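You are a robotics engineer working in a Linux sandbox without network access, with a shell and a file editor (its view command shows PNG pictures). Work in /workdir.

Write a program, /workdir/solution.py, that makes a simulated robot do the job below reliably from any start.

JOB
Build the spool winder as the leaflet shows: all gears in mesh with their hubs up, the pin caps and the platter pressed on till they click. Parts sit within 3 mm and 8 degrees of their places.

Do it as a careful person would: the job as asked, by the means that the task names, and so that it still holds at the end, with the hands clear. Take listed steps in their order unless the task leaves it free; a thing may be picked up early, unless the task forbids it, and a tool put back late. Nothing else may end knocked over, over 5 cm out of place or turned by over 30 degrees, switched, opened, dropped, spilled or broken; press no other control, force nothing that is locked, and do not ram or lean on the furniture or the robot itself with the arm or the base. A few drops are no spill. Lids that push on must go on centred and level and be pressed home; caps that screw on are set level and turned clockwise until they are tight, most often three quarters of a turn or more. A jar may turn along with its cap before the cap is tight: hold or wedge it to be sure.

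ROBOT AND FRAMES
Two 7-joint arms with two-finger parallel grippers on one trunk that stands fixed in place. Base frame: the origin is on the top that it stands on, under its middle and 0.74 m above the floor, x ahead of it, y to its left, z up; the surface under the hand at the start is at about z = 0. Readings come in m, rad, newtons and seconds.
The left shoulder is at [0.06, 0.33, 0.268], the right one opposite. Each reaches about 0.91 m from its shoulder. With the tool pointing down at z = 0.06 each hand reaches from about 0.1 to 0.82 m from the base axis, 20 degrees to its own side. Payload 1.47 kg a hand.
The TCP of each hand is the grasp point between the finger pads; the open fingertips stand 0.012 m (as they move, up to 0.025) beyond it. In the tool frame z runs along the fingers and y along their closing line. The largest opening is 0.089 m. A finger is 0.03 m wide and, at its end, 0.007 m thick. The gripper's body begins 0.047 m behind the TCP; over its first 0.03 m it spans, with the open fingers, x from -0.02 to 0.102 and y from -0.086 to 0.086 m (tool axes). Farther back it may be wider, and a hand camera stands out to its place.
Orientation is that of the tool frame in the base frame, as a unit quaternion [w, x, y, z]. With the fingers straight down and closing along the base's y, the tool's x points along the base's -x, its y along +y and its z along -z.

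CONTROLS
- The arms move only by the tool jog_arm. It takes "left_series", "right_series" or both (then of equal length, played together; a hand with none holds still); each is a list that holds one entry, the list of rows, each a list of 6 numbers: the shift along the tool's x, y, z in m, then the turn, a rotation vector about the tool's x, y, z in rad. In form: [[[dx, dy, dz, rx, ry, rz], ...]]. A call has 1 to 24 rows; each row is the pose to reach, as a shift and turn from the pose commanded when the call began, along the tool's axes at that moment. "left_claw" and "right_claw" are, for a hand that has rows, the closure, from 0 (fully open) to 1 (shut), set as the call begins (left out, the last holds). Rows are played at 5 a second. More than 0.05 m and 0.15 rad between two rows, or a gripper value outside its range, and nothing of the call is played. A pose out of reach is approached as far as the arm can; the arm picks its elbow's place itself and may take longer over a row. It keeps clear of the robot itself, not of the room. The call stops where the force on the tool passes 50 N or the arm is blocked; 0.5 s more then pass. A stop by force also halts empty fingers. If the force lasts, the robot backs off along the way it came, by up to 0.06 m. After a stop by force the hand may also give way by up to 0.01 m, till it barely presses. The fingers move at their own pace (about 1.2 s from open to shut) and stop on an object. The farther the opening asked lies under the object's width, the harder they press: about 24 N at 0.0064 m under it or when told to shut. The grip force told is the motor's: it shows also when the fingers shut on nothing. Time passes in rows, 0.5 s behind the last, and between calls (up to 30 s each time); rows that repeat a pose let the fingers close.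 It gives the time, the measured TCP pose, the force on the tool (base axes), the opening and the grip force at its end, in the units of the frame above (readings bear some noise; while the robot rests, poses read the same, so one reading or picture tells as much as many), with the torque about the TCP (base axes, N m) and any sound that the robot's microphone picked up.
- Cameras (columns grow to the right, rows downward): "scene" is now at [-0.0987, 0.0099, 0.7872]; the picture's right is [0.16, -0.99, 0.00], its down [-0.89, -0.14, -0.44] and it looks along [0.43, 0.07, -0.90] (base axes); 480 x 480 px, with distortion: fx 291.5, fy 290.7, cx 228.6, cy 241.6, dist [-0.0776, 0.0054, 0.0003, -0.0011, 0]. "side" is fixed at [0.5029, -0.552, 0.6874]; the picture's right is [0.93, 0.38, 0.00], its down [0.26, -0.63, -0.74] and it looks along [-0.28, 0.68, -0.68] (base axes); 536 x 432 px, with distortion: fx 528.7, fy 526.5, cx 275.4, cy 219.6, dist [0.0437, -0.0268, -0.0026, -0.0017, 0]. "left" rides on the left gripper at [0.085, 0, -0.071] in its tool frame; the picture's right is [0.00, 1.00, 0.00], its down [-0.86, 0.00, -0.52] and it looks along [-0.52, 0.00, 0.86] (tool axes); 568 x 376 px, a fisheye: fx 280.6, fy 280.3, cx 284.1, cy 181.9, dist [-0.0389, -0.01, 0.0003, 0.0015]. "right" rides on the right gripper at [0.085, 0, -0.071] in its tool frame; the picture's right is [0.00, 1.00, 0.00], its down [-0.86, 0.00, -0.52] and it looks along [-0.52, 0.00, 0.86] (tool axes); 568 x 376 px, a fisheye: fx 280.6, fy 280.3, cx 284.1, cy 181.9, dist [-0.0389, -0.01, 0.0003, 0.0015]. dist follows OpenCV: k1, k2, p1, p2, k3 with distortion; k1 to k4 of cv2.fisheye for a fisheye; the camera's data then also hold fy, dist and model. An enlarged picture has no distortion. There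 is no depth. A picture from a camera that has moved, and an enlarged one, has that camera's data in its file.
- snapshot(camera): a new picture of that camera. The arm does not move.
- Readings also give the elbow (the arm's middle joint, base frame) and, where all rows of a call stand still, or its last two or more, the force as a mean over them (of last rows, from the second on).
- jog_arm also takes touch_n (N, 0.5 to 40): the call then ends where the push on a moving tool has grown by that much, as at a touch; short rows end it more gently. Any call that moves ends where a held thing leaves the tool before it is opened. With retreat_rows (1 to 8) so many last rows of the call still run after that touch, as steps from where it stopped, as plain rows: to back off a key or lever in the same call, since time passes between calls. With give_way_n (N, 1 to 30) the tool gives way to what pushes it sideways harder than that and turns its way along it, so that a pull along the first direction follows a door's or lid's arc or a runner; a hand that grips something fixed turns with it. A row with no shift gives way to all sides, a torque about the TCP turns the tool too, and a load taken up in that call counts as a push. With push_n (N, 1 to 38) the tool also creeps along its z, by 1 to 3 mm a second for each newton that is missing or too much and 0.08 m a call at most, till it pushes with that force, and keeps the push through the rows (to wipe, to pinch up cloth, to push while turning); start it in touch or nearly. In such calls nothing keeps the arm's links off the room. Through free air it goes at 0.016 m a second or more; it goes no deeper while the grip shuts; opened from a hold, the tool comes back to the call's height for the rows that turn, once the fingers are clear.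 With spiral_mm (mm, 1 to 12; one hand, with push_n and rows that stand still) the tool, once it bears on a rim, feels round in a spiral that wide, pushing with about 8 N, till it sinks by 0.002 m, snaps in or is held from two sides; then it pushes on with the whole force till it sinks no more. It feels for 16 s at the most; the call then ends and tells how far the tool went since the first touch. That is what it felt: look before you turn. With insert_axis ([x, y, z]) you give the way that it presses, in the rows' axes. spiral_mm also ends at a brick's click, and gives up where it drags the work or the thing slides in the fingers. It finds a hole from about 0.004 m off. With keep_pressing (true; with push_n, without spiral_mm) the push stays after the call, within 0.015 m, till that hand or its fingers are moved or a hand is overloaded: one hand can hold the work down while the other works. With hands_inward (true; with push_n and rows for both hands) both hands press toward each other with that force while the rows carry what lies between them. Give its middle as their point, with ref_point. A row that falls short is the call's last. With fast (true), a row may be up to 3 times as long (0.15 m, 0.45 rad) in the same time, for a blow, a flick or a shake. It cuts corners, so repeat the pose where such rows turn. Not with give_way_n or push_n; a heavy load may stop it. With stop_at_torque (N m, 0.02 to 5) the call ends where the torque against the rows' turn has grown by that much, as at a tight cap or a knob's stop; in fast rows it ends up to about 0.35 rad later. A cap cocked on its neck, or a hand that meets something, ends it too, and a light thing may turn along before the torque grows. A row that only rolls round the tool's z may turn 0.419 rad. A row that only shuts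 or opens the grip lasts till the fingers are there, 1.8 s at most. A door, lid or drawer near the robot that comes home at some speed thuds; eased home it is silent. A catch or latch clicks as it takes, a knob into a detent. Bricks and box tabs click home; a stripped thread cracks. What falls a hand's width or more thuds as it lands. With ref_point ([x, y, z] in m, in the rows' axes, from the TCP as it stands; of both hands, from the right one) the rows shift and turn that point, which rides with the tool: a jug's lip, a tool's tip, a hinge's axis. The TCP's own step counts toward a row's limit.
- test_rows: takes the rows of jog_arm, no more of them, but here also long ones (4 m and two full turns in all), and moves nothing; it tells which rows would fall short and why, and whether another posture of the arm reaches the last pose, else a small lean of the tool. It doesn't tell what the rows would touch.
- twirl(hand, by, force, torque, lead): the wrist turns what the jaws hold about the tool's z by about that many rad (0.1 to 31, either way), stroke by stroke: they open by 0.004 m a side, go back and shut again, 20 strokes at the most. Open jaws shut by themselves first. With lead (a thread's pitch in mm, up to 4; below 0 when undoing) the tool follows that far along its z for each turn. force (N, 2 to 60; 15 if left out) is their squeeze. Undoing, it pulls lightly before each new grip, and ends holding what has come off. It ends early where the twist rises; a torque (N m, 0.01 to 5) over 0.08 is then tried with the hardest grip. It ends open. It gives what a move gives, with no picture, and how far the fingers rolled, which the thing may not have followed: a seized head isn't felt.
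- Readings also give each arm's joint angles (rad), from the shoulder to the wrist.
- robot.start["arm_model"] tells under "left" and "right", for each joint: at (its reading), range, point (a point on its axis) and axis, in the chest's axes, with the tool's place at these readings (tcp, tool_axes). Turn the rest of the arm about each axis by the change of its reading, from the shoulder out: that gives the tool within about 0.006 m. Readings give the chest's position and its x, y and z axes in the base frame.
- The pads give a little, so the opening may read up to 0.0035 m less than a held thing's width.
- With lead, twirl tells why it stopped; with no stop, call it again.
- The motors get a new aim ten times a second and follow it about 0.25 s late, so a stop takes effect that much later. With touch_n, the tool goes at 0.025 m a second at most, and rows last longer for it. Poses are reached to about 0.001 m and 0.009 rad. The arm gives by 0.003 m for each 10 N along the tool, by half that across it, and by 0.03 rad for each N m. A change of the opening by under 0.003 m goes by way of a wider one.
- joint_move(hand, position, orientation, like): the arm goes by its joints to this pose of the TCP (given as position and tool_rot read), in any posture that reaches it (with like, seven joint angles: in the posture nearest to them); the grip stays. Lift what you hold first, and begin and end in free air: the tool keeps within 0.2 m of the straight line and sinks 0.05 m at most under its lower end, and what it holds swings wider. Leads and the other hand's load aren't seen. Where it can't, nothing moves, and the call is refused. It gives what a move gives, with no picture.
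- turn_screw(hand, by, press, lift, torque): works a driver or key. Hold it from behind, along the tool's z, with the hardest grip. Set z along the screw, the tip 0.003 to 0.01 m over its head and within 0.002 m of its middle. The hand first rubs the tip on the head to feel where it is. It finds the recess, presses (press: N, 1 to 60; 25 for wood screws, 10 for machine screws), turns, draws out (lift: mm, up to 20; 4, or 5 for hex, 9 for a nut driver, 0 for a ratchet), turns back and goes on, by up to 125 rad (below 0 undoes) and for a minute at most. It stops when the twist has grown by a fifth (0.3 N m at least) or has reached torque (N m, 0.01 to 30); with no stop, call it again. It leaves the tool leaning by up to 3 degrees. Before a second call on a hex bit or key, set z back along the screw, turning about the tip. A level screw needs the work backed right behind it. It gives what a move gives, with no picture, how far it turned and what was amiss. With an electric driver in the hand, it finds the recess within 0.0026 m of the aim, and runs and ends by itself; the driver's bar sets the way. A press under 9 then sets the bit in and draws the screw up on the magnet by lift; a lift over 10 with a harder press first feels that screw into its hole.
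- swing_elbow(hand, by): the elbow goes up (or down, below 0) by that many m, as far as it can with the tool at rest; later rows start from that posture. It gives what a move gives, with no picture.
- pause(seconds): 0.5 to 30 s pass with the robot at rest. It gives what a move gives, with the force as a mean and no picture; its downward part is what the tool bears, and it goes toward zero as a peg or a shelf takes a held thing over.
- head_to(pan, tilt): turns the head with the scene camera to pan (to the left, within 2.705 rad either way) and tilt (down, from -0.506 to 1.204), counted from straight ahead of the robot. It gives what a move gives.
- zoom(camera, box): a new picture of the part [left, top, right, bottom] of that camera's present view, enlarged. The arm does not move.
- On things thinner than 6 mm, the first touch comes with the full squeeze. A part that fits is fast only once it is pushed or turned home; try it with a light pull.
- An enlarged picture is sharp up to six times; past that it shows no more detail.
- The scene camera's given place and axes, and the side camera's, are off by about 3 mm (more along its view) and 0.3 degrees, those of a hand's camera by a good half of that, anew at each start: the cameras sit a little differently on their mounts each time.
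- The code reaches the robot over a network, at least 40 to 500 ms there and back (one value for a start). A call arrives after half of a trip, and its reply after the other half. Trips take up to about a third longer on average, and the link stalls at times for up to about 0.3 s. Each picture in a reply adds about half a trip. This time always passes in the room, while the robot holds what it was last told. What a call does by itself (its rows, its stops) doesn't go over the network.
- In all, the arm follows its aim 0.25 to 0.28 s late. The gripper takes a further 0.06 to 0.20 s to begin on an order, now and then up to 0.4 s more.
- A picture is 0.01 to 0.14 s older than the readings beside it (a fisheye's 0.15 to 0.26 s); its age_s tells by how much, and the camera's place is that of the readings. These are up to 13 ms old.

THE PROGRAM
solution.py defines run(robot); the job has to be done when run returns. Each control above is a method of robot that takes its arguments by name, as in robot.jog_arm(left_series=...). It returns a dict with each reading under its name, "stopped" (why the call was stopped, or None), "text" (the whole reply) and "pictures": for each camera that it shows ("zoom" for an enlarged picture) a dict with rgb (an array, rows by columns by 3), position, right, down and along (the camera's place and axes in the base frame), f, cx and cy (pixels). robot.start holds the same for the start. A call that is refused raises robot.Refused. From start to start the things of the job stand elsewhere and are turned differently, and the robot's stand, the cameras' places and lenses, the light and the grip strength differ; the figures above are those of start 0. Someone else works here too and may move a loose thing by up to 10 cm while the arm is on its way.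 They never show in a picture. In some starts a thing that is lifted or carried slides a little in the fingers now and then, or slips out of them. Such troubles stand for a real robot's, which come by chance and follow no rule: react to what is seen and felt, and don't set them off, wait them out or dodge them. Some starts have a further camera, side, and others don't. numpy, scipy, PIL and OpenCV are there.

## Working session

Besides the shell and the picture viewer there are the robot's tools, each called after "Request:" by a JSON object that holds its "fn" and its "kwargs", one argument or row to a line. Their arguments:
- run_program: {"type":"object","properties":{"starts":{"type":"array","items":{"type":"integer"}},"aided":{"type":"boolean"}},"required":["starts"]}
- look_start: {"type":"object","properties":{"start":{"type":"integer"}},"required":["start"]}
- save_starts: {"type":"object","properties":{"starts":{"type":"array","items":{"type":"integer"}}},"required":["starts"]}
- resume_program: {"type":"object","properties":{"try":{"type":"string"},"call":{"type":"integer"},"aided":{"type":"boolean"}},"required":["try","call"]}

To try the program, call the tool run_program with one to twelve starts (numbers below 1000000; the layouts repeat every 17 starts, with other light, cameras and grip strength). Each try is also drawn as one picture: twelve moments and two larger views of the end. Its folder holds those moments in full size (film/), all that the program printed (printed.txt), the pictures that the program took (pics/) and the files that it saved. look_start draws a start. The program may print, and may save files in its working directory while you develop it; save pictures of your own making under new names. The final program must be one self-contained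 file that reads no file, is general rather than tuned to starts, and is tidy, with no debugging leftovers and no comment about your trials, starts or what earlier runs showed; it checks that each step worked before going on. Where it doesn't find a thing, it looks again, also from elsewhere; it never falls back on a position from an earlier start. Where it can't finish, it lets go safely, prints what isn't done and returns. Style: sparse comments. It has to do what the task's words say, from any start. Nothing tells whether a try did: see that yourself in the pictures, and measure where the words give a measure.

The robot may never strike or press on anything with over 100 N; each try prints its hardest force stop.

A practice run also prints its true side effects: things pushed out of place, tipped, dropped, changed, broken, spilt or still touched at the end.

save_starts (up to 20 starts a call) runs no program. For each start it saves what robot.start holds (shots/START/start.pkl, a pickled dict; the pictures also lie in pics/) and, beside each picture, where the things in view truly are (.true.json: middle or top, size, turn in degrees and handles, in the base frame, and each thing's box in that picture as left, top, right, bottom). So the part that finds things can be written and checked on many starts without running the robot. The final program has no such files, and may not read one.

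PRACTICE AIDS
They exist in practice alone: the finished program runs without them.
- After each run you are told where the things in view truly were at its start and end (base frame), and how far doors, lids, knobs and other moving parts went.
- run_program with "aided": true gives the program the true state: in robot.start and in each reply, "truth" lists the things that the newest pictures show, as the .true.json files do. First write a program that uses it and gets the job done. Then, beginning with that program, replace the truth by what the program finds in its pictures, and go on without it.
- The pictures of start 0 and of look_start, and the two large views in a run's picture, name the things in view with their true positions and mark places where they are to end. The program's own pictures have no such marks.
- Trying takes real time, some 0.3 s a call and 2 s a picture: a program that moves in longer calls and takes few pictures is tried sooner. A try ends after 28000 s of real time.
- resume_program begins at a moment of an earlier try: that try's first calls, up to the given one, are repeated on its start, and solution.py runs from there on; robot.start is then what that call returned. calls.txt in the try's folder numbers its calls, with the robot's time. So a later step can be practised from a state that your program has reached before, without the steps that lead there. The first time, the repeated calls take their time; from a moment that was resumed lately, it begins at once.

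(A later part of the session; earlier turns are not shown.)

View /workdir/v/m.png

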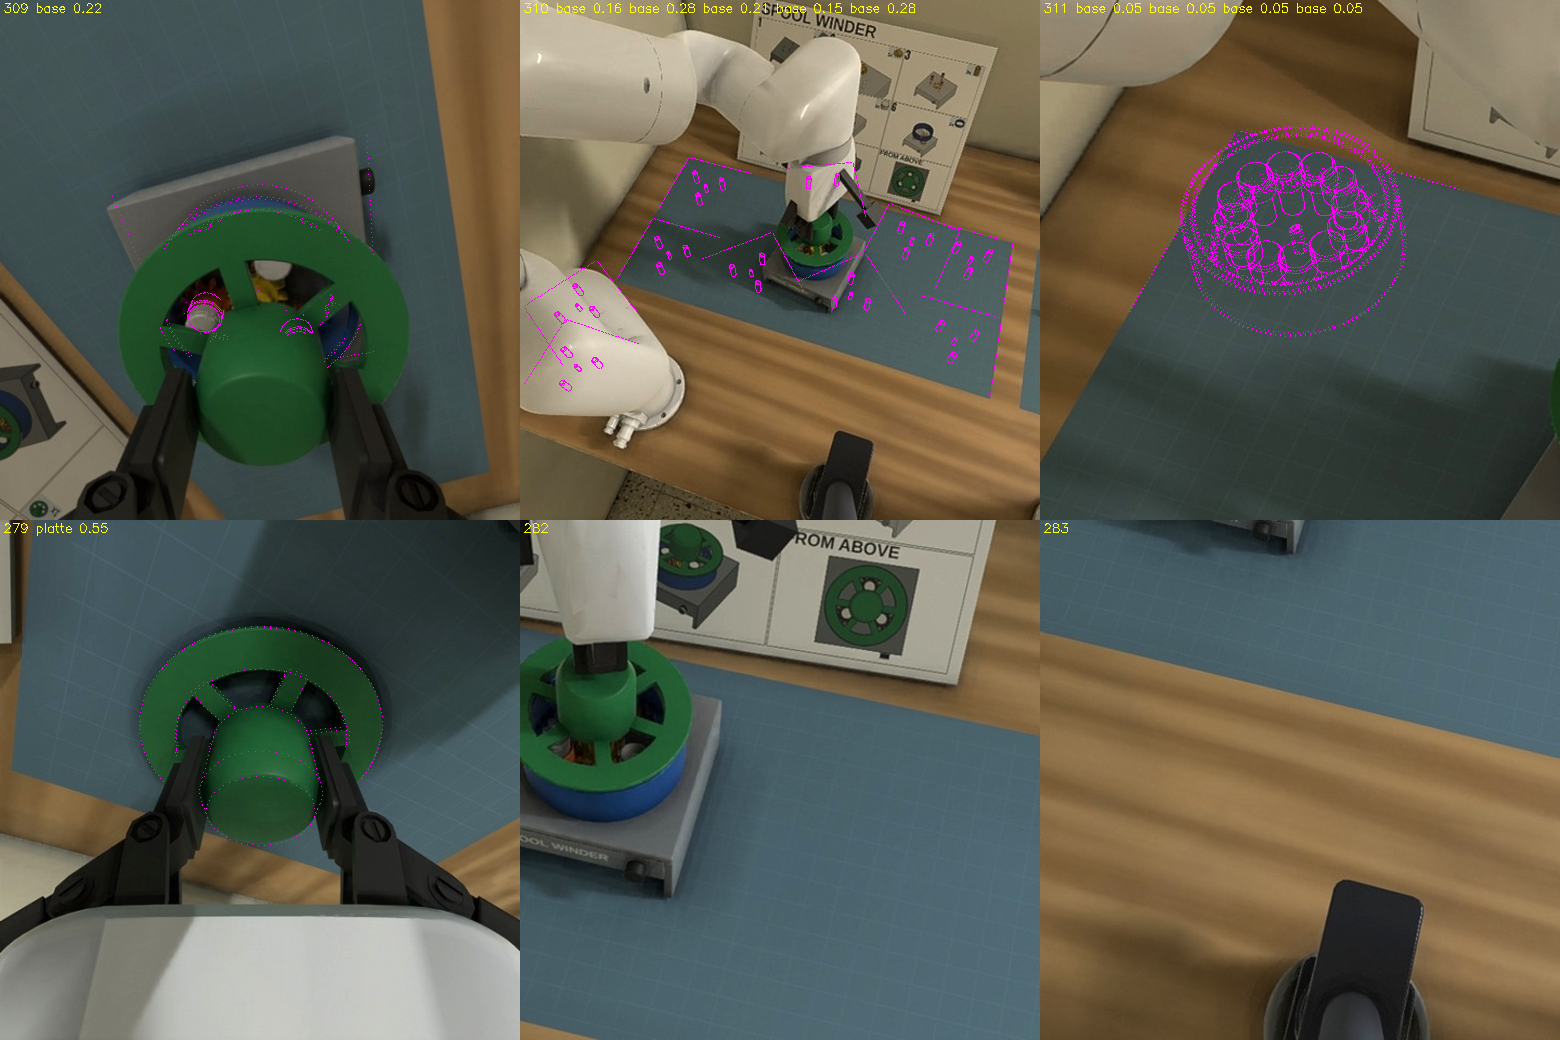

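```bash
cd /workdir && wc -l src/*.py dev/*.py tools/*.py && cat src/00_head.py src/10_shapes.py
```

```text
   96 src/00_head.py
  178 src/10_shapes.py
  138 src/20_fit.py
  147 src/30_kin.py
  109 src/40_arm.py
   95 src/45_find.py
  135 src/50_bench.py
  142 src/60_survey.py
  250 src/70_job.py
   78 dev/log.py
   17 dev/marg.py
  101 dev/phys.py
   12 dev/t.py
   31 tools/ba.py
   26 tools/ba2.py
   16 tools/balls.py
   18 tools/cam.py
   47 tools/dims.py
    6 tools/ed.py
   16 tools/kin0.py
   27 tools/lay.py
   24 tools/lib.py
   20 tools/mont.py
   38 tools/plan.py
   16 tools/slides.py
   12 tools/summ.py
   17 tools/vw.py
 1812 total
"""Builds the spool winder: sun gear, bushes, planets, pin caps, ring gear, platter."""

import re
from collections import namedtuple
from contextlib import suppress
from itertools import product

import cv2
import numpy as np
from scipy.spatial import ConvexHull
from scipy.spatial.distance import cdist
from scipy.spatial.transform import Rotation

MM = 0.001
X, Y, Z = np.eye(3)


class Trouble(Exception):
    """A step did not work."""


class Refusal(Trouble):
    """An arm cannot go where it is sent."""


# ---------------------------------------------------------------- poses (4 x 4)


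def wrap(angle, period=2 * np.pi):
    return (angle + period / 2) % period - period / 2


def norm(v):
    return np.linalg.norm(v, axis=-1)


def heading(angle):
    return np.stack([np.cos(angle), np.sin(angle), np.zeros_like(angle)], -1)


def bearing(v):
    return np.arctan2(v[..., 1], v[..., 0])


def shift(v):
    pose = np.eye(4)
    pose[:3, 3] = v
    return pose


def turn(rotvec):
    pose = np.eye(4)
    pose[:3, :3] = cv2.Rodrigues(np.asarray(rotvec, float))[0]
    return pose


def turn_about(point, rotvec):
    return shift(point) @ turn(rotvec) @ shift(-point)


def inverse(pose):
    out = np.eye(4)
    out[:3, :3] = pose[:3, :3].T
    out[:3, 3] = -pose[:3, 3] @ pose[:3, :3]
    return out


def apply(pose, points):
    return points @ pose[:3, :3].T + pose[:3, 3]


def origin(pose):
    return pose[:3, 3].copy()


def rotvec_of(pose):
    return Rotation.from_matrix(pose[:3, :3]).as_rotvec()


def yaw_of(pose):
    return bearing(pose[:3, 0])


def tilt_of(pose):
    return np.arccos(np.clip(pose[2, 2], -1, 1))


def upright(point, yaw=0.0):
    return shift(point) @ turn(Z * yaw)


def downward(point, yaw, pitch=0.0):
    """Tool pose with the fingers down and the hand camera on the side that yaw points to."""
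    return upright(point, yaw) @ turn(X * np.pi) @ turn(Y * pitch)


# ---------------------------------------------------------------- shapes (given in mm)


def along_line(a, b, step):
    n = max(1, round(norm(b - a) / step))
    points = a + np.outer((np.arange(n) + 0.5) / n, b - a)
    return np.hstack([points, np.tile((b - a) / norm(b - a), (n, 1))])


class Lathe:
    """A turned solid, from its (radius, height) outline."""

    CELL = 0.1 * MM

    def __init__(self, outline, centre=(0, 0, 0)):
        self.outline = np.array(outline) * MM
        self.centre = np.array(centre, float)
        cells = np.round(self.outline / self.CELL).astype(np.int32)
        section = np.zeros(cells.max(0)[::-1] + 3, np.uint8)
        self.section = cv2.erode(cv2.fillPoly(section, [cells], 1), np.ones((3, 3))) > 0
        self.section[0] = False

    def edges(self, eye, step):
        eye, found = eye - self.centre, []
        for (r, z), (r1, z1) in zip(self.outline, np.roll(self.outline, -1, 0)):
            if r > 0:
                a = np.linspace(0, 2 * np.pi, max(16, round(2 * np.pi * r / step)), endpoint=False)
                found.append(np.hstack([heading(a) * r + Z * z, heading(a + np.pi / 2)]))
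            if z1 > z and r > 0:
                cos = (r + (r1 - r) * (eye[2] - z) / (z1 - z)) / (norm(eye[:2]) + 1e-9)
                for side in (1, -1) if abs(cos) < 1 else ():
                    out = heading(bearing(eye) + side * np.arccos(cos))
                    found.append(along_line(out * r + Z * z, out * r1 + Z * z1, step))
        return np.vstack(found) + np.r_[self.centre, 0, 0, 0]

    def contains(self, points):
        points = (points - self.centre) / self.CELL
        row = np.clip(points[:, 2] + 0.5, 0, self.section.shape[0] - 1)
        column = np.minimum(np.hypot(points[:, 0], points[:, 1]) + 0.5, self.section.shape[1] - 1)
        return self.section[row.astype(int), column.astype(int)]


class Block:
    """A convex solid, repeated count times round the z axis."""

    def __init__(self, corners, count=1):
        hull = ConvexHull(np.array(list(corners)) * MM)
        self.planes, self.pitch = np.unique(hull.equations.round(6), axis=0), 2 * np.pi / count
        sharp = [
            hull.points[np.intersect1d(hull.simplices[i], hull.simplices[j])]
            for i, neighbours in enumerate(hull.neighbors)
            for j in neighbours
            if i < j and hull.equations[i, :3] @ hull.equations[j, :3] < 0.8
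        ]
        self.lines = [apply(turn(Z * k * self.pitch), line) for k in range(count) for line in sharp]
        self.samples = {}

    def edges(self, _eye, step):
        if step not in self.samples:
            self.samples[step] = np.vstack([along_line(a, b, step) for a, b in self.lines])
        return self.samples[step]

    def contains(self, points):
        folded = heading(wrap(bearing(points), self.pitch)) * norm(points[:, :2])[:, None] + points * Z
        return (folded @ self.planes[:, :3].T + self.planes[:, 3] < -0.05 * MM).all(1)


class Slab:
    """A square block with a rounded rim, which shows a sharp edge only where it turns from the eye."""

    def __init__(self, half, height, rounding):
        self.core, self.rounding = np.array([half - rounding, 0, height - rounding]), rounding

    def edges(self, eye, step):
        found = []
        for side in (turn(Z * k * np.pi / 2) for k in range(4)):
            sight = self.core - apply(inverse(side), eye)
            if sight[0] > -self.rounding:
                middle = self.core + self.rounding * np.cross(sight, Y) / norm(sight[::2])
                found.append(along_line(*apply(side, middle + np.outer((-1, 1), Y * self.core[0])), step))
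        return np.vstack(found)

    def contains(self, points):
        return (abs(points) < self.core[[0, 0, 2]] + self.rounding / 2).all(1)


class Shape:
    """A rigid thing that stands on z = 0 and looks the same after a turn by pitch.

    bulk lists the (radius, height) of cylinders that enclose it. hold tells how it is gripped: the
    width between the pads, the height of the fingertips and their distance from its axis.
    """

    def __init__(self, name, pieces, bulk, hold, count=0):
        self.name, self.pieces, self.bulk = name, pieces, np.array(bulk) * MM
        self.radius, self.height = self.bulk.max(0)
        self.grip_width, self.grip_height, self.grip_offset = np.array(hold) * MM
        self.pitch = 2 * np.pi / count if count else 0.0
        self.middle = Z * self.height / 2
        self.reach = np.hypot(self.radius, self.height / 2)

    def members(self, pose):
        return [(self, pose)]

    def edges(self, pose, eye, screens=()):
        """Points and tangents, in the shape's frame, of the edges that show from eye."""
        local = apply(inverse(pose), eye)
        edges = np.vstack([piece.edges(local, min(self.radius / 12, 2.5 * MM)) for piece in self.pieces])
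        for shape, at in [(self, pose), *screens]:
            edges = edges[~shape.hides(at, apply(pose, edges[:, :3]), eye)]
        return edges

    def hides(self, pose, points, eye):
        points, eye = apply(inverse(pose), points), apply(inverse(pose), eye)
        rays = (eye - points) / norm(eye - points)[:, None]
        nearest = ((self.middle - points) * rays).sum(1)
        hidden = norm(points + rays * np.maximum(nearest, 0)[:, None] - self.middle) < self.reach
        depth = np.maximum(nearest[hidden, None] - self.reach, 0.3 * MM) + 2 * self.reach * np.linspace(0, 1, 60) ** 1.5
        probes = (points[hidden, None] + rays[hidden, None] * depth[..., None]).reshape(-1, 3)
        inside = (probes[:, 2] > 0) & (probes[:, 2] < self.height) & (norm(probes[:, :2]) < self.radius)
        inside[inside] = np.any([piece.contains(probes[inside]) for piece in self.pieces], 0)
        hidden[hidden] = inside.reshape(depth.shape).any(1)
        return hidden


class Assembly(Shape):
    """A shape together with the (shape, pose) of the things that are fitted to it."""

    def __init__(self, carrier, fitted):
        vars(self).update(vars(carrier))
        self.parts = [(carrier, np.eye(4)), *fitted]

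    def members(self, pose):
        return [(shape, pose @ at) for shape, at in self.parts]

    def edges(self, pose, eye, screens=()):
        found, members = [], self.members(pose)
        for k, (shape, at) in enumerate(self.parts):
            edges = shape.edges(pose @ at, eye, [*screens, *members[:k], *members[k + 1:]])
            found.append(np.hstack([apply(at, edges[:, :3]), edges[:, 3:] @ at[:3, :3].T]))
        return np.vstack(found)


def tube(bore, radius, low, high, bevel):
    return Lathe([(bore, low), (radius, low), (radius, high - bevel), (radius - bevel, high),
                  (bore + bevel, high), (bore, high - bevel)])


def teeth(flank, count, eaves, ridge):
    """Teeth with a roof-shaped top, from the (radius, half width) points of a flank."""
    corners = [(r, side * w, z) for r, w in flank for side in (1, -1) for z in (0, eaves)]
    return Block(corners + [(flank[0][0], 0, ridge), (flank[-1][0], 0, ridge)], count)


def gear(name, bore, hub):
    body = Lathe([(hub, 0), (11.6, 0), (11.6, 8.3), (10.9, 9), (hub, 9)])
    pieces = [tube(bore, hub, 9, 19, 0.7), body, teeth([(10.5, 1), (14.8, 1.4), (17.25, 0.45)], 12, 7.3, 9.1)]
    return Shape(name, pieces, [(17.5, 9), (hub, 19)], (2 * hub, 11, 0), 12)


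DECK, DECK_HALF, PIN_TOP = 54 * MM, 66 * MM, 81 * MM
PINS = heading(np.radians([60, 180, 300])) * 30 * MM

BASE = Shape("base", [Slab(DECK_HALF, DECK, 2 * MM), Lathe([(0, 54), (2.5, 54), (2.5, 70.6), (1.5, 72), (0, 72)]),
                      *[Lathe([(0, 54), (4, 54), (4, 79), (2.7, 81), (0, 81)], pin) for pin in PINS]],
             [(94, 54), (34, 81)], (8, 60, 30), 1)
SUN = gear("sun gear", 2.85, 8)
PLANET = gear("planet gear", 6.35, 10.5)
BUSH = Shape("bush", [tube(4.4, 5.9, 0, 20, 0.4)], [(6, 20)], (12, 10, 0))
CAP = Shape("pin cap", [Lathe([(0, 0), (9, 0), (9, 8.75), (9, 10.75), (8, 12), (0, 12)])], [(9, 12)], (18, 3, 0))
RING = Shape("ring gear", [tube(47.9, 53.6, 0, 34, 0.7), teeth([(43.15, 1.2), (48.2, 2.15)], 36, 8.2, 10.75)],
             [(54, 34)], (8, 20, 49.5), 36)
PLATTER = Shape("platter", [Lathe([(43.75, 6.5), (61, 6.5), (61, 9), (43.75, 9)]),
                            Lathe([(0, 9), (25, 9), (25, 40), (20.7, 48), (0, 48)]),
                            Block(product((20, 45), (-5, 5), (6.5, 9)), 6)],
                [(61, 9), (25, 48)], (50, 18, 0), 6)
```

```bash
cd /workdir && cat src/20_fit.py src/30_kin.py
```

```text
# ---------------------------------------------------------------- fitting shapes to pictures

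CONTRAST = 0.1


class View:
    """An enlarged picture; screens are the (shape, pose) of things that may hide others in it."""

    def __init__(self, picture, pose, screens=()):
        self.rgb, self.pose, self.screens = np.asarray(picture["rgb"]), pose, list(screens)
        self.focal, self.centre = picture["f"], np.array([picture["cx"], picture["cy"]])
        self.log = np.log(self.rgb.astype(np.float32) + 12)
        self.slopes = {}

    def project(self, points):
        local = apply(inverse(self.pose), points)
        return local[..., :2] / np.maximum(local[..., 2:], MM) * self.focal + self.centre

    def on_level(self, pixels, z):
        """Where the rays through these pixels meet the height z."""
        flat = (np.asarray(pixels, float) - self.centre) / self.focal
        rays = np.concatenate([flat, np.ones_like(flat[..., :1])], -1) @ self.pose[:3, :3].T
        return origin(self.pose) + rays * (z - self.pose[2, 3]) / np.minimum(rays[..., 2:], -1e-3)

    def shows(self, pixels, border=4):
        return ((pixels > border) & (pixels < np.array(self.rgb.shape[1::-1]) - 1 - border)).all(-1)

    def pixel_size(self, point):
        return max(apply(inverse(self.pose), point)[2], 0.02) / self.focal

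    def slope(self, blur):
        """Colour gradient along columns and rows, scaled to the height of a step edge."""
        if blur not in self.slopes:
            smooth = cv2.GaussianBlur(self.log, (0, 0), blur)
            self.slopes[blur] = [cv2.Sobel(smooth, -1, *d, scale=0.31 * np.hypot(blur, 1)) for d in ((1, 0), (0, 1))]
        return self.slopes[blur]

    def outline(self, shape, pose):
        """The visible edge points of a shape, with their pixels and their normals in the picture."""
        edges = shape.edges(pose, origin(self.pose), [s for s in self.screens if not same_thing(s, shape, pose)])
        pixels = self.project(apply(pose, edges[:, :3]))
        ahead = self.project(apply(pose, edges[:, :3] + 0.1 * MM * edges[:, 3:])) - pixels
        normals = ahead[:, ::-1] * [1, -1] / (norm(ahead)[:, None] + 1e-12)
        seen = self.shows(pixels)
        return edges[seen, :3], pixels[seen], normals[seen]


def same_thing(screen, shape, pose):
    return any(screen[0] is kind and norm(origin(screen[1] - at)) < 1.4 * kind.radius for kind, at in shape.members(pose))


def camera_pose(picture):
    pose = shift(picture["position"])
    pose[:3, :3] = Rotation.from_matrix(np.array([picture[k] for k in ("right", "down", "along")]).T).as_matrix()
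    return pose


def sample(image, pixels):
    return cv2.remap(image, pixels.astype(np.float32), None, cv2.INTER_LINEAR)


def search(view, shape, pose, span, swing=0.0, ways=(X, Y)):
    """The pose within span along two ways, and within swing about its axis, whose outline fits best."""
    size = view.pixel_size(origin(pose))
    blur = round(max(1.2, span / size / 10), 1)
    gx, gy = view.slope(blur)
    power = (gx * gx + gy * gy).sum(2) + CONTRAST**2
    lie = np.dstack([(gx * gx - gy * gy).sum(2) / power, 2 * (gx * gy).sum(2) / power])
    steps = np.linspace(-span, span, 2 * int(np.ceil(span / size / blur)) + 1)
    moves = np.array(list(product(steps, steps)))
    turns = int(min(8, np.ceil(swing * shape.radius / size / blur / 1.5)))
    best = (-1, pose)
    for angle in np.linspace(-swing, swing, 2 * turns + 1):
        trial = pose @ turn(Z * angle)
        points, pixels, normals = view.outline(shape, trial)
        if len(points) < 20:
            continue
        flow = np.array([view.project(apply(trial, points) + way * MM) - pixels for way in ways]) / MM
        seen = sample(lie, pixels + np.tensordot(moves, flow, 1))
        wanted = np.stack([normals[:, 0] ** 2 - normals[:, 1] ** 2, 2 * normals.prod(1)], 1)
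        scores = seen.reshape(len(moves), -1) @ wanted.ravel().astype(np.float32) / len(points)
        if scores.max() > best[0]:
            best = (scores.max(), shift(moves[scores.argmax()] @ np.array(ways)) @ trial)
    if blur > 2.5:
        return search(view, shape, best[1], 2 * blur * size, min(swing, 3 * blur * size / shape.radius), ways)
    return best[1]


def match_edges(view, shape, pose, reach):
    """Pairs each outline point with the picture's nearest edge; the weights tell how clear that is."""
    points, pixels, normals = view.outline(shape, pose)
    if len(points) < 20:
        return points, pixels, normals, np.zeros(len(points))
    offsets = np.arange(-reach - 0.5, reach + 1, 0.5)
    gx, gy = (sample(g, pixels[:, None] + normals[:, None] * offsets[:, None]) for g in view.slope(1.0))
    nx, ny = normals.T[:, :, None, None]
    across, along = norm(gx * nx + gy * ny), norm(gx * ny - gy * nx)[:, 1:-1]
    before, here, after = across[:, :-2], across[:, 1:-1], across[:, 2:]
    clear = np.maximum(here**2 - 4 * along**2, 0) / (here**2 + CONTRAST**2) * (here >= before) * (here > after)
    peak = offsets[1:-1] + 0.25 * np.clip((after - before) / np.maximum(2 * here - before - after, 1e-6), -1, 1)
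    pick = np.arange(len(points)), (clear * np.exp(-1.5 * (peak / reach) ** 2)).argmax(1)
    return points, pixels + normals * peak[pick][:, None], normals, clear[pick]


def refine(view, shape, pose, spread):
    """Least-squares fit; spread tells how far the pose may be off along and about x, y and z.

    Returns the pose and the share of the outline that lies on edges.
    """
    pivot, x = apply(pose, shape.middle), np.zeros(6)

    def posed(x):
        move = x * spread
        return shift(move[:3]) @ turn_about(pivot, move[3:]) @ pose

    def misses(x):
        return ((view.project(apply(posed(x), points)) - pixels) * normals).sum(1)

    for reach in (4, 3, 2, 2):
        points, pixels, normals, clear = match_edges(view, shape, posed(x), reach)
        for _ in range(3):
            miss = misses(x)
            slopes = np.array([misses(x + 0.01 * unit) - miss for unit in np.eye(6)]) / 0.01
            weighted = slopes * clear / (1 + (3 * miss / reach) ** 2) / 10
            x = x - np.linalg.solve(weighted @ slopes.T + np.eye(6), weighted @ miss + x)
    return posed(x), (clear * np.exp(-0.5 * (misses(x) / 1.2) ** 2)).sum() / max(len(clear), 20)


def leeway(shape, across=3 * MM, height=0.0, tilt=0.0):
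    return np.array([across, across, height, tilt, tilt, 0.1 if shape.pitch else 0])


def locate(view, shape, pose, span, swing=None, height=0.3 * MM):
    """Finds a resting thing near a pose; returns its pose and the quality of the fit."""
    pose = search(view, shape, pose, span, shape.pitch / 2 if swing is None else swing)
    return refine(view, shape, pose, leeway(shape, height=height))


# ---------------------------------------------------------------- the arms' build

SHOULDERS = {"left": np.array([0.06, 0.33, 0.268]), "right": np.array([0.06, -0.33, 0.268])}
AHEAD = np.array([0.35, 0.2, 0])
UPPER_ARM, FOREARM, HAND = np.array([[0.0525, 0, 0.293], [-0.0775, 0, 0.3425], [-0.076, 0, 0.2468]])
LOWEST = np.array([-3.054, -2.025, -3.054, -0.052, -3.054, -1.658, -3.054])
HIGHEST = np.array([3.054, 2.059, 3.054, 3.159, 3.054, 3.107, 3.054])
CAMERA = shift([0.085, 0, -0.071]) @ turn(-Y * 0.5436) @ turn(Z * np.pi / 2)
PARKED = np.array([0, -0.7, 0, 1.7, 0, 1.6, 0])
ASIDE = np.array([-0.9, -0.2, 0, 1.2, 0, 1.0, 0])
WIDEST = 0.089
REARMOST = -0.12  # joint_move does not take an elbow behind this
LINK_BALLS = [MM * np.array([(0, -70, 0, 62)]),
              MM * np.array([(0, -55, 70, 62), (0, 0, 110, 62), (10, 0, 200, 62), (52, 0, 293, 66)]),
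              MM * np.array([(0, 72, 0, 68), (-55, 58, 45, 60), (-77, 0, 100, 58), (-77, 0, 180, 52),
                             (-77, 0, 260, 58), (-77, 0, 342, 68)]),
              MM * np.array([(-76, 0, -10, 57), (-76, 0, 60, 52)])]


def fingertip(opening):
    """How far the fingertips stand beyond the TCP."""
    return np.interp(opening, [0, 0.02, 0.05, 0.07, WIDEST], [0.0245, 0.024, 0.0215, 0.0175, 0.012])


def postures(shoulder, pose):
    """Joint angles that reach a tool pose, a row for each way to swing the wrist round; nan if there are none."""
    swing, branch = np.array(list(product(np.radians(np.arange(-160, 161, 20)), (1, -1)))).T
    q7 = wrap(bearing(origin(pose) - shoulder) - bearing(pose[:3, 1]) - np.pi / 2 + swing)
    wrist = Rotation.from_matrix(pose[:3, :3]) * Rotation.from_rotvec(np.outer(np.pi - q7, Z))
    span = origin(pose) - wrist.apply(HAND) - shoulder
    cos4 = (norm(span) ** 2 - norm(UPPER_ARM) ** 2 - norm(FOREARM) ** 2) / (2 * norm(UPPER_ARM) * norm(FOREARM))
    q4 = np.arccos(np.clip(cos4, -1, 1)) + np.arctan2(*UPPER_ARM[::2]) - np.arctan2(*FOREARM[::2])
    in_forearm = Rotation.from_rotvec(np.outer(-q4, Y)).apply(UPPER_ARM) + FOREARM
    in_wrist = wrist.inv().apply(span)
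    cos6 = in_forearm[:, 2] / norm(in_wrist[:, ::2])
    q6 = wrap(np.arctan2(-in_wrist[:, 0], in_wrist[:, 2]) + branch * np.arccos(np.clip(cos6, -1, 1)))
    q5 = wrap(bearing(in_forearm) - bearing(Rotation.from_rotvec(np.outer(q6, Y)).apply(in_wrist)))
    upper = (wrist * Rotation.from_euler("YZY", -np.c_[q6, q5, q4])).as_matrix()
    lean = np.where(upper[:, 2, :1] > 0, -1, 1)
    q2 = lean[:, 0] * np.arccos(np.clip(upper[:, 2, 2], -1, 1))
    q = np.c_[bearing(lean * upper[:, :, 2]), q2, -bearing(-lean * upper[:, 2]), q4, q5, q6, q7]
    beyond = ((q < LOWEST + 0.06) | (q > HIGHEST - 0.06)).any(1) | (shoulder[0] + upper[:, 0] @ UPPER_ARM < REARMOST)
    q[(abs(cos4) > 1) | (abs(cos6) > 1) | beyond] = np.nan
    return q


def hand_balls(opening):
    """Balls (x, y, z, radius) that cover the hand, in the tool's frame."""
    y, tip = opening / 2 / MM, fingertip(opening) / MM
    half = [(x, y + 4, tip - z, 4.5) for x in (-11, 0, 11) for z in (4, 14, 25, 36)]
    half += [(0, y + 7.5, tip - z, 8) for z in (15, 27, 39)]
    half += [(0, y + 22, tip - 55, 16), (0, 43 + 0.62 * y, -58, 16), (0, 22, -84, 36), (0, 18, -130, 42),
             (89, 10, -83, 24), (50, 10, -115, 22), (-32, 10, -101, 28)]
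    return np.vstack([half, np.multiply(half, [1, -1, 1, 1])]) * MM


def links(shoulder, q):
    """Poses (posture, 4, 4) of the turret, the upper arm, the forearm, the wrist and the tool."""
    turret = Rotation.from_euler("Z", q[:, :1])
    upper = turret * Rotation.from_euler("YZ", q[:, 1:3])
    fore = upper * Rotation.from_euler("Y", q[:, 3:4])
    wrist = fore * Rotation.from_euler("ZY", q[:, 4:6])
    tool = wrist * Rotation.from_euler("Z", q[:, 6:] - np.pi)
    poses = np.tile(shift(shoulder), (5, len(q), 1, 1))
    poses[..., :3, :3] = [frame.as_matrix() for frame in (turret, upper, fore, wrist, tool)]
    poses[2:, :, :3, 3] += np.cumsum([upper.apply(UPPER_ARM), fore.apply(FOREARM), wrist.apply(HAND)], 0)
    return poses


def tool_pose(shoulder, joints):
    return links(shoulder, joints[None])[-1, 0]


def arm_balls(shoulder, q, hand):
    """Centres (posture, ball, xyz) and radii of balls that cover an arm, from the shoulder out."""
    balls = [*LINK_BALLS, hand]
    centres = [link[:, None, :3, 3] + b[:, :3] @ link[:, :3, :3].swapaxes(1, 2) for link, b in zip(links(shoulder, q), balls)]
    return np.concatenate(centres, 1), np.vstack(balls)[:, 3]


def strain(q):
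    """How awkward postures are: near a joint's limit, stretched out, or with wrist or elbow swung aside."""
    limits = np.exp(-np.minimum(q - LOWEST, HIGHEST - q) / 0.15).sum(-1)
    aside = np.sin(q[:, 4]) ** 2 + abs(q[:, 4]) + (np.sin(q[:, 1]) * q[:, 2]) ** 2
    return 3 * limits + 4 * np.exp(-(q[:, 3] - 0.4) / 0.2) + aside


def legs(start, end):
    """Stops on a joint path; the forearm rolls in short moves, since the wrist may pass its dead point."""
    return np.linspace(start, end, 2 + int(abs(end - start)[4] / 0.4))


def is_direct(shoulder, stops):
    """Whether joint_move goes straight from stop to stop, without a detour or a posture of its own."""
    for start, end in zip(stops, stops[1:]):
        elbow, _, tool = links(shoulder, np.linspace(start, end, 12))[2:, :, :3, 3]
        stray = cdist(tool, np.linspace(tool[0], tool[-1], 20)).min(1).max()
        if stray > 0.16 or tool[:, 2].min() < tool[[0, -1], 2].min() - 0.03 or elbow[-1, 0] < REARMOST:
            return False
    return True


# ---------------------------------------------------------------- obstacles, as distances from points


def outside(excess):
    return norm(np.maximum(excess, 0)) + np.minimum(excess.max(-1), 0)


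def post(foot, radius, height):
    return lambda p: outside(np.stack([norm(p[..., :2] - foot[:2]) - radius, p[..., 2] - foot[2] - height], -1))


def box(pose, low, high):
    def distance(p):
        local = apply(inverse(pose), p)
        return outside(np.maximum(low - local, local - high))
    return distance


def cluster(centres, radii):
    return lambda p: (cdist(p.reshape(-1, 3), centres) - radii).min(1).reshape(p.shape[:-1])


def column(shoulder):
    return post(shoulder * (1, 1, 0), 0.07, 0.34)


def resting_arm(shoulder, joints):
    centres, radii = arm_balls(shoulder, joints[None], np.array([(0.02, 0, -0.07, 0.11)]))
    return [column(shoulder), cluster(centres[0], radii)]


def own_gaps(shoulder, centres, radii):
    """Distances of an arm's balls from its own column and upper arm."""
    inner = len(LINK_BALLS[0]) + len(LINK_BALLS[1]) - 1
    apart = (norm(centres[:, :, None] - centres[:, None, :inner]) - radii[:inner]).min(-1)
    distances = np.minimum(column(shoulder)(centres), apart + 0.01)
    distances[:, :inner + 5] = 1
    return distances


MAST = [post(np.zeros(3), 0.05, 0.08), box(np.eye(4), (-0.1, -0.025, 0.085), (0.076, 0.025, 0.105)),
        box(np.eye(4), (-0.2, -0.025, 0.1), (0.02, 0.025, 0.7)), box(np.eye(4), (-0.25, -0.08, 0.7), (0, 0.08, 1))]
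TABLE = box(np.eye(4), (-1, -2, -1), (2, 2, 0))
```

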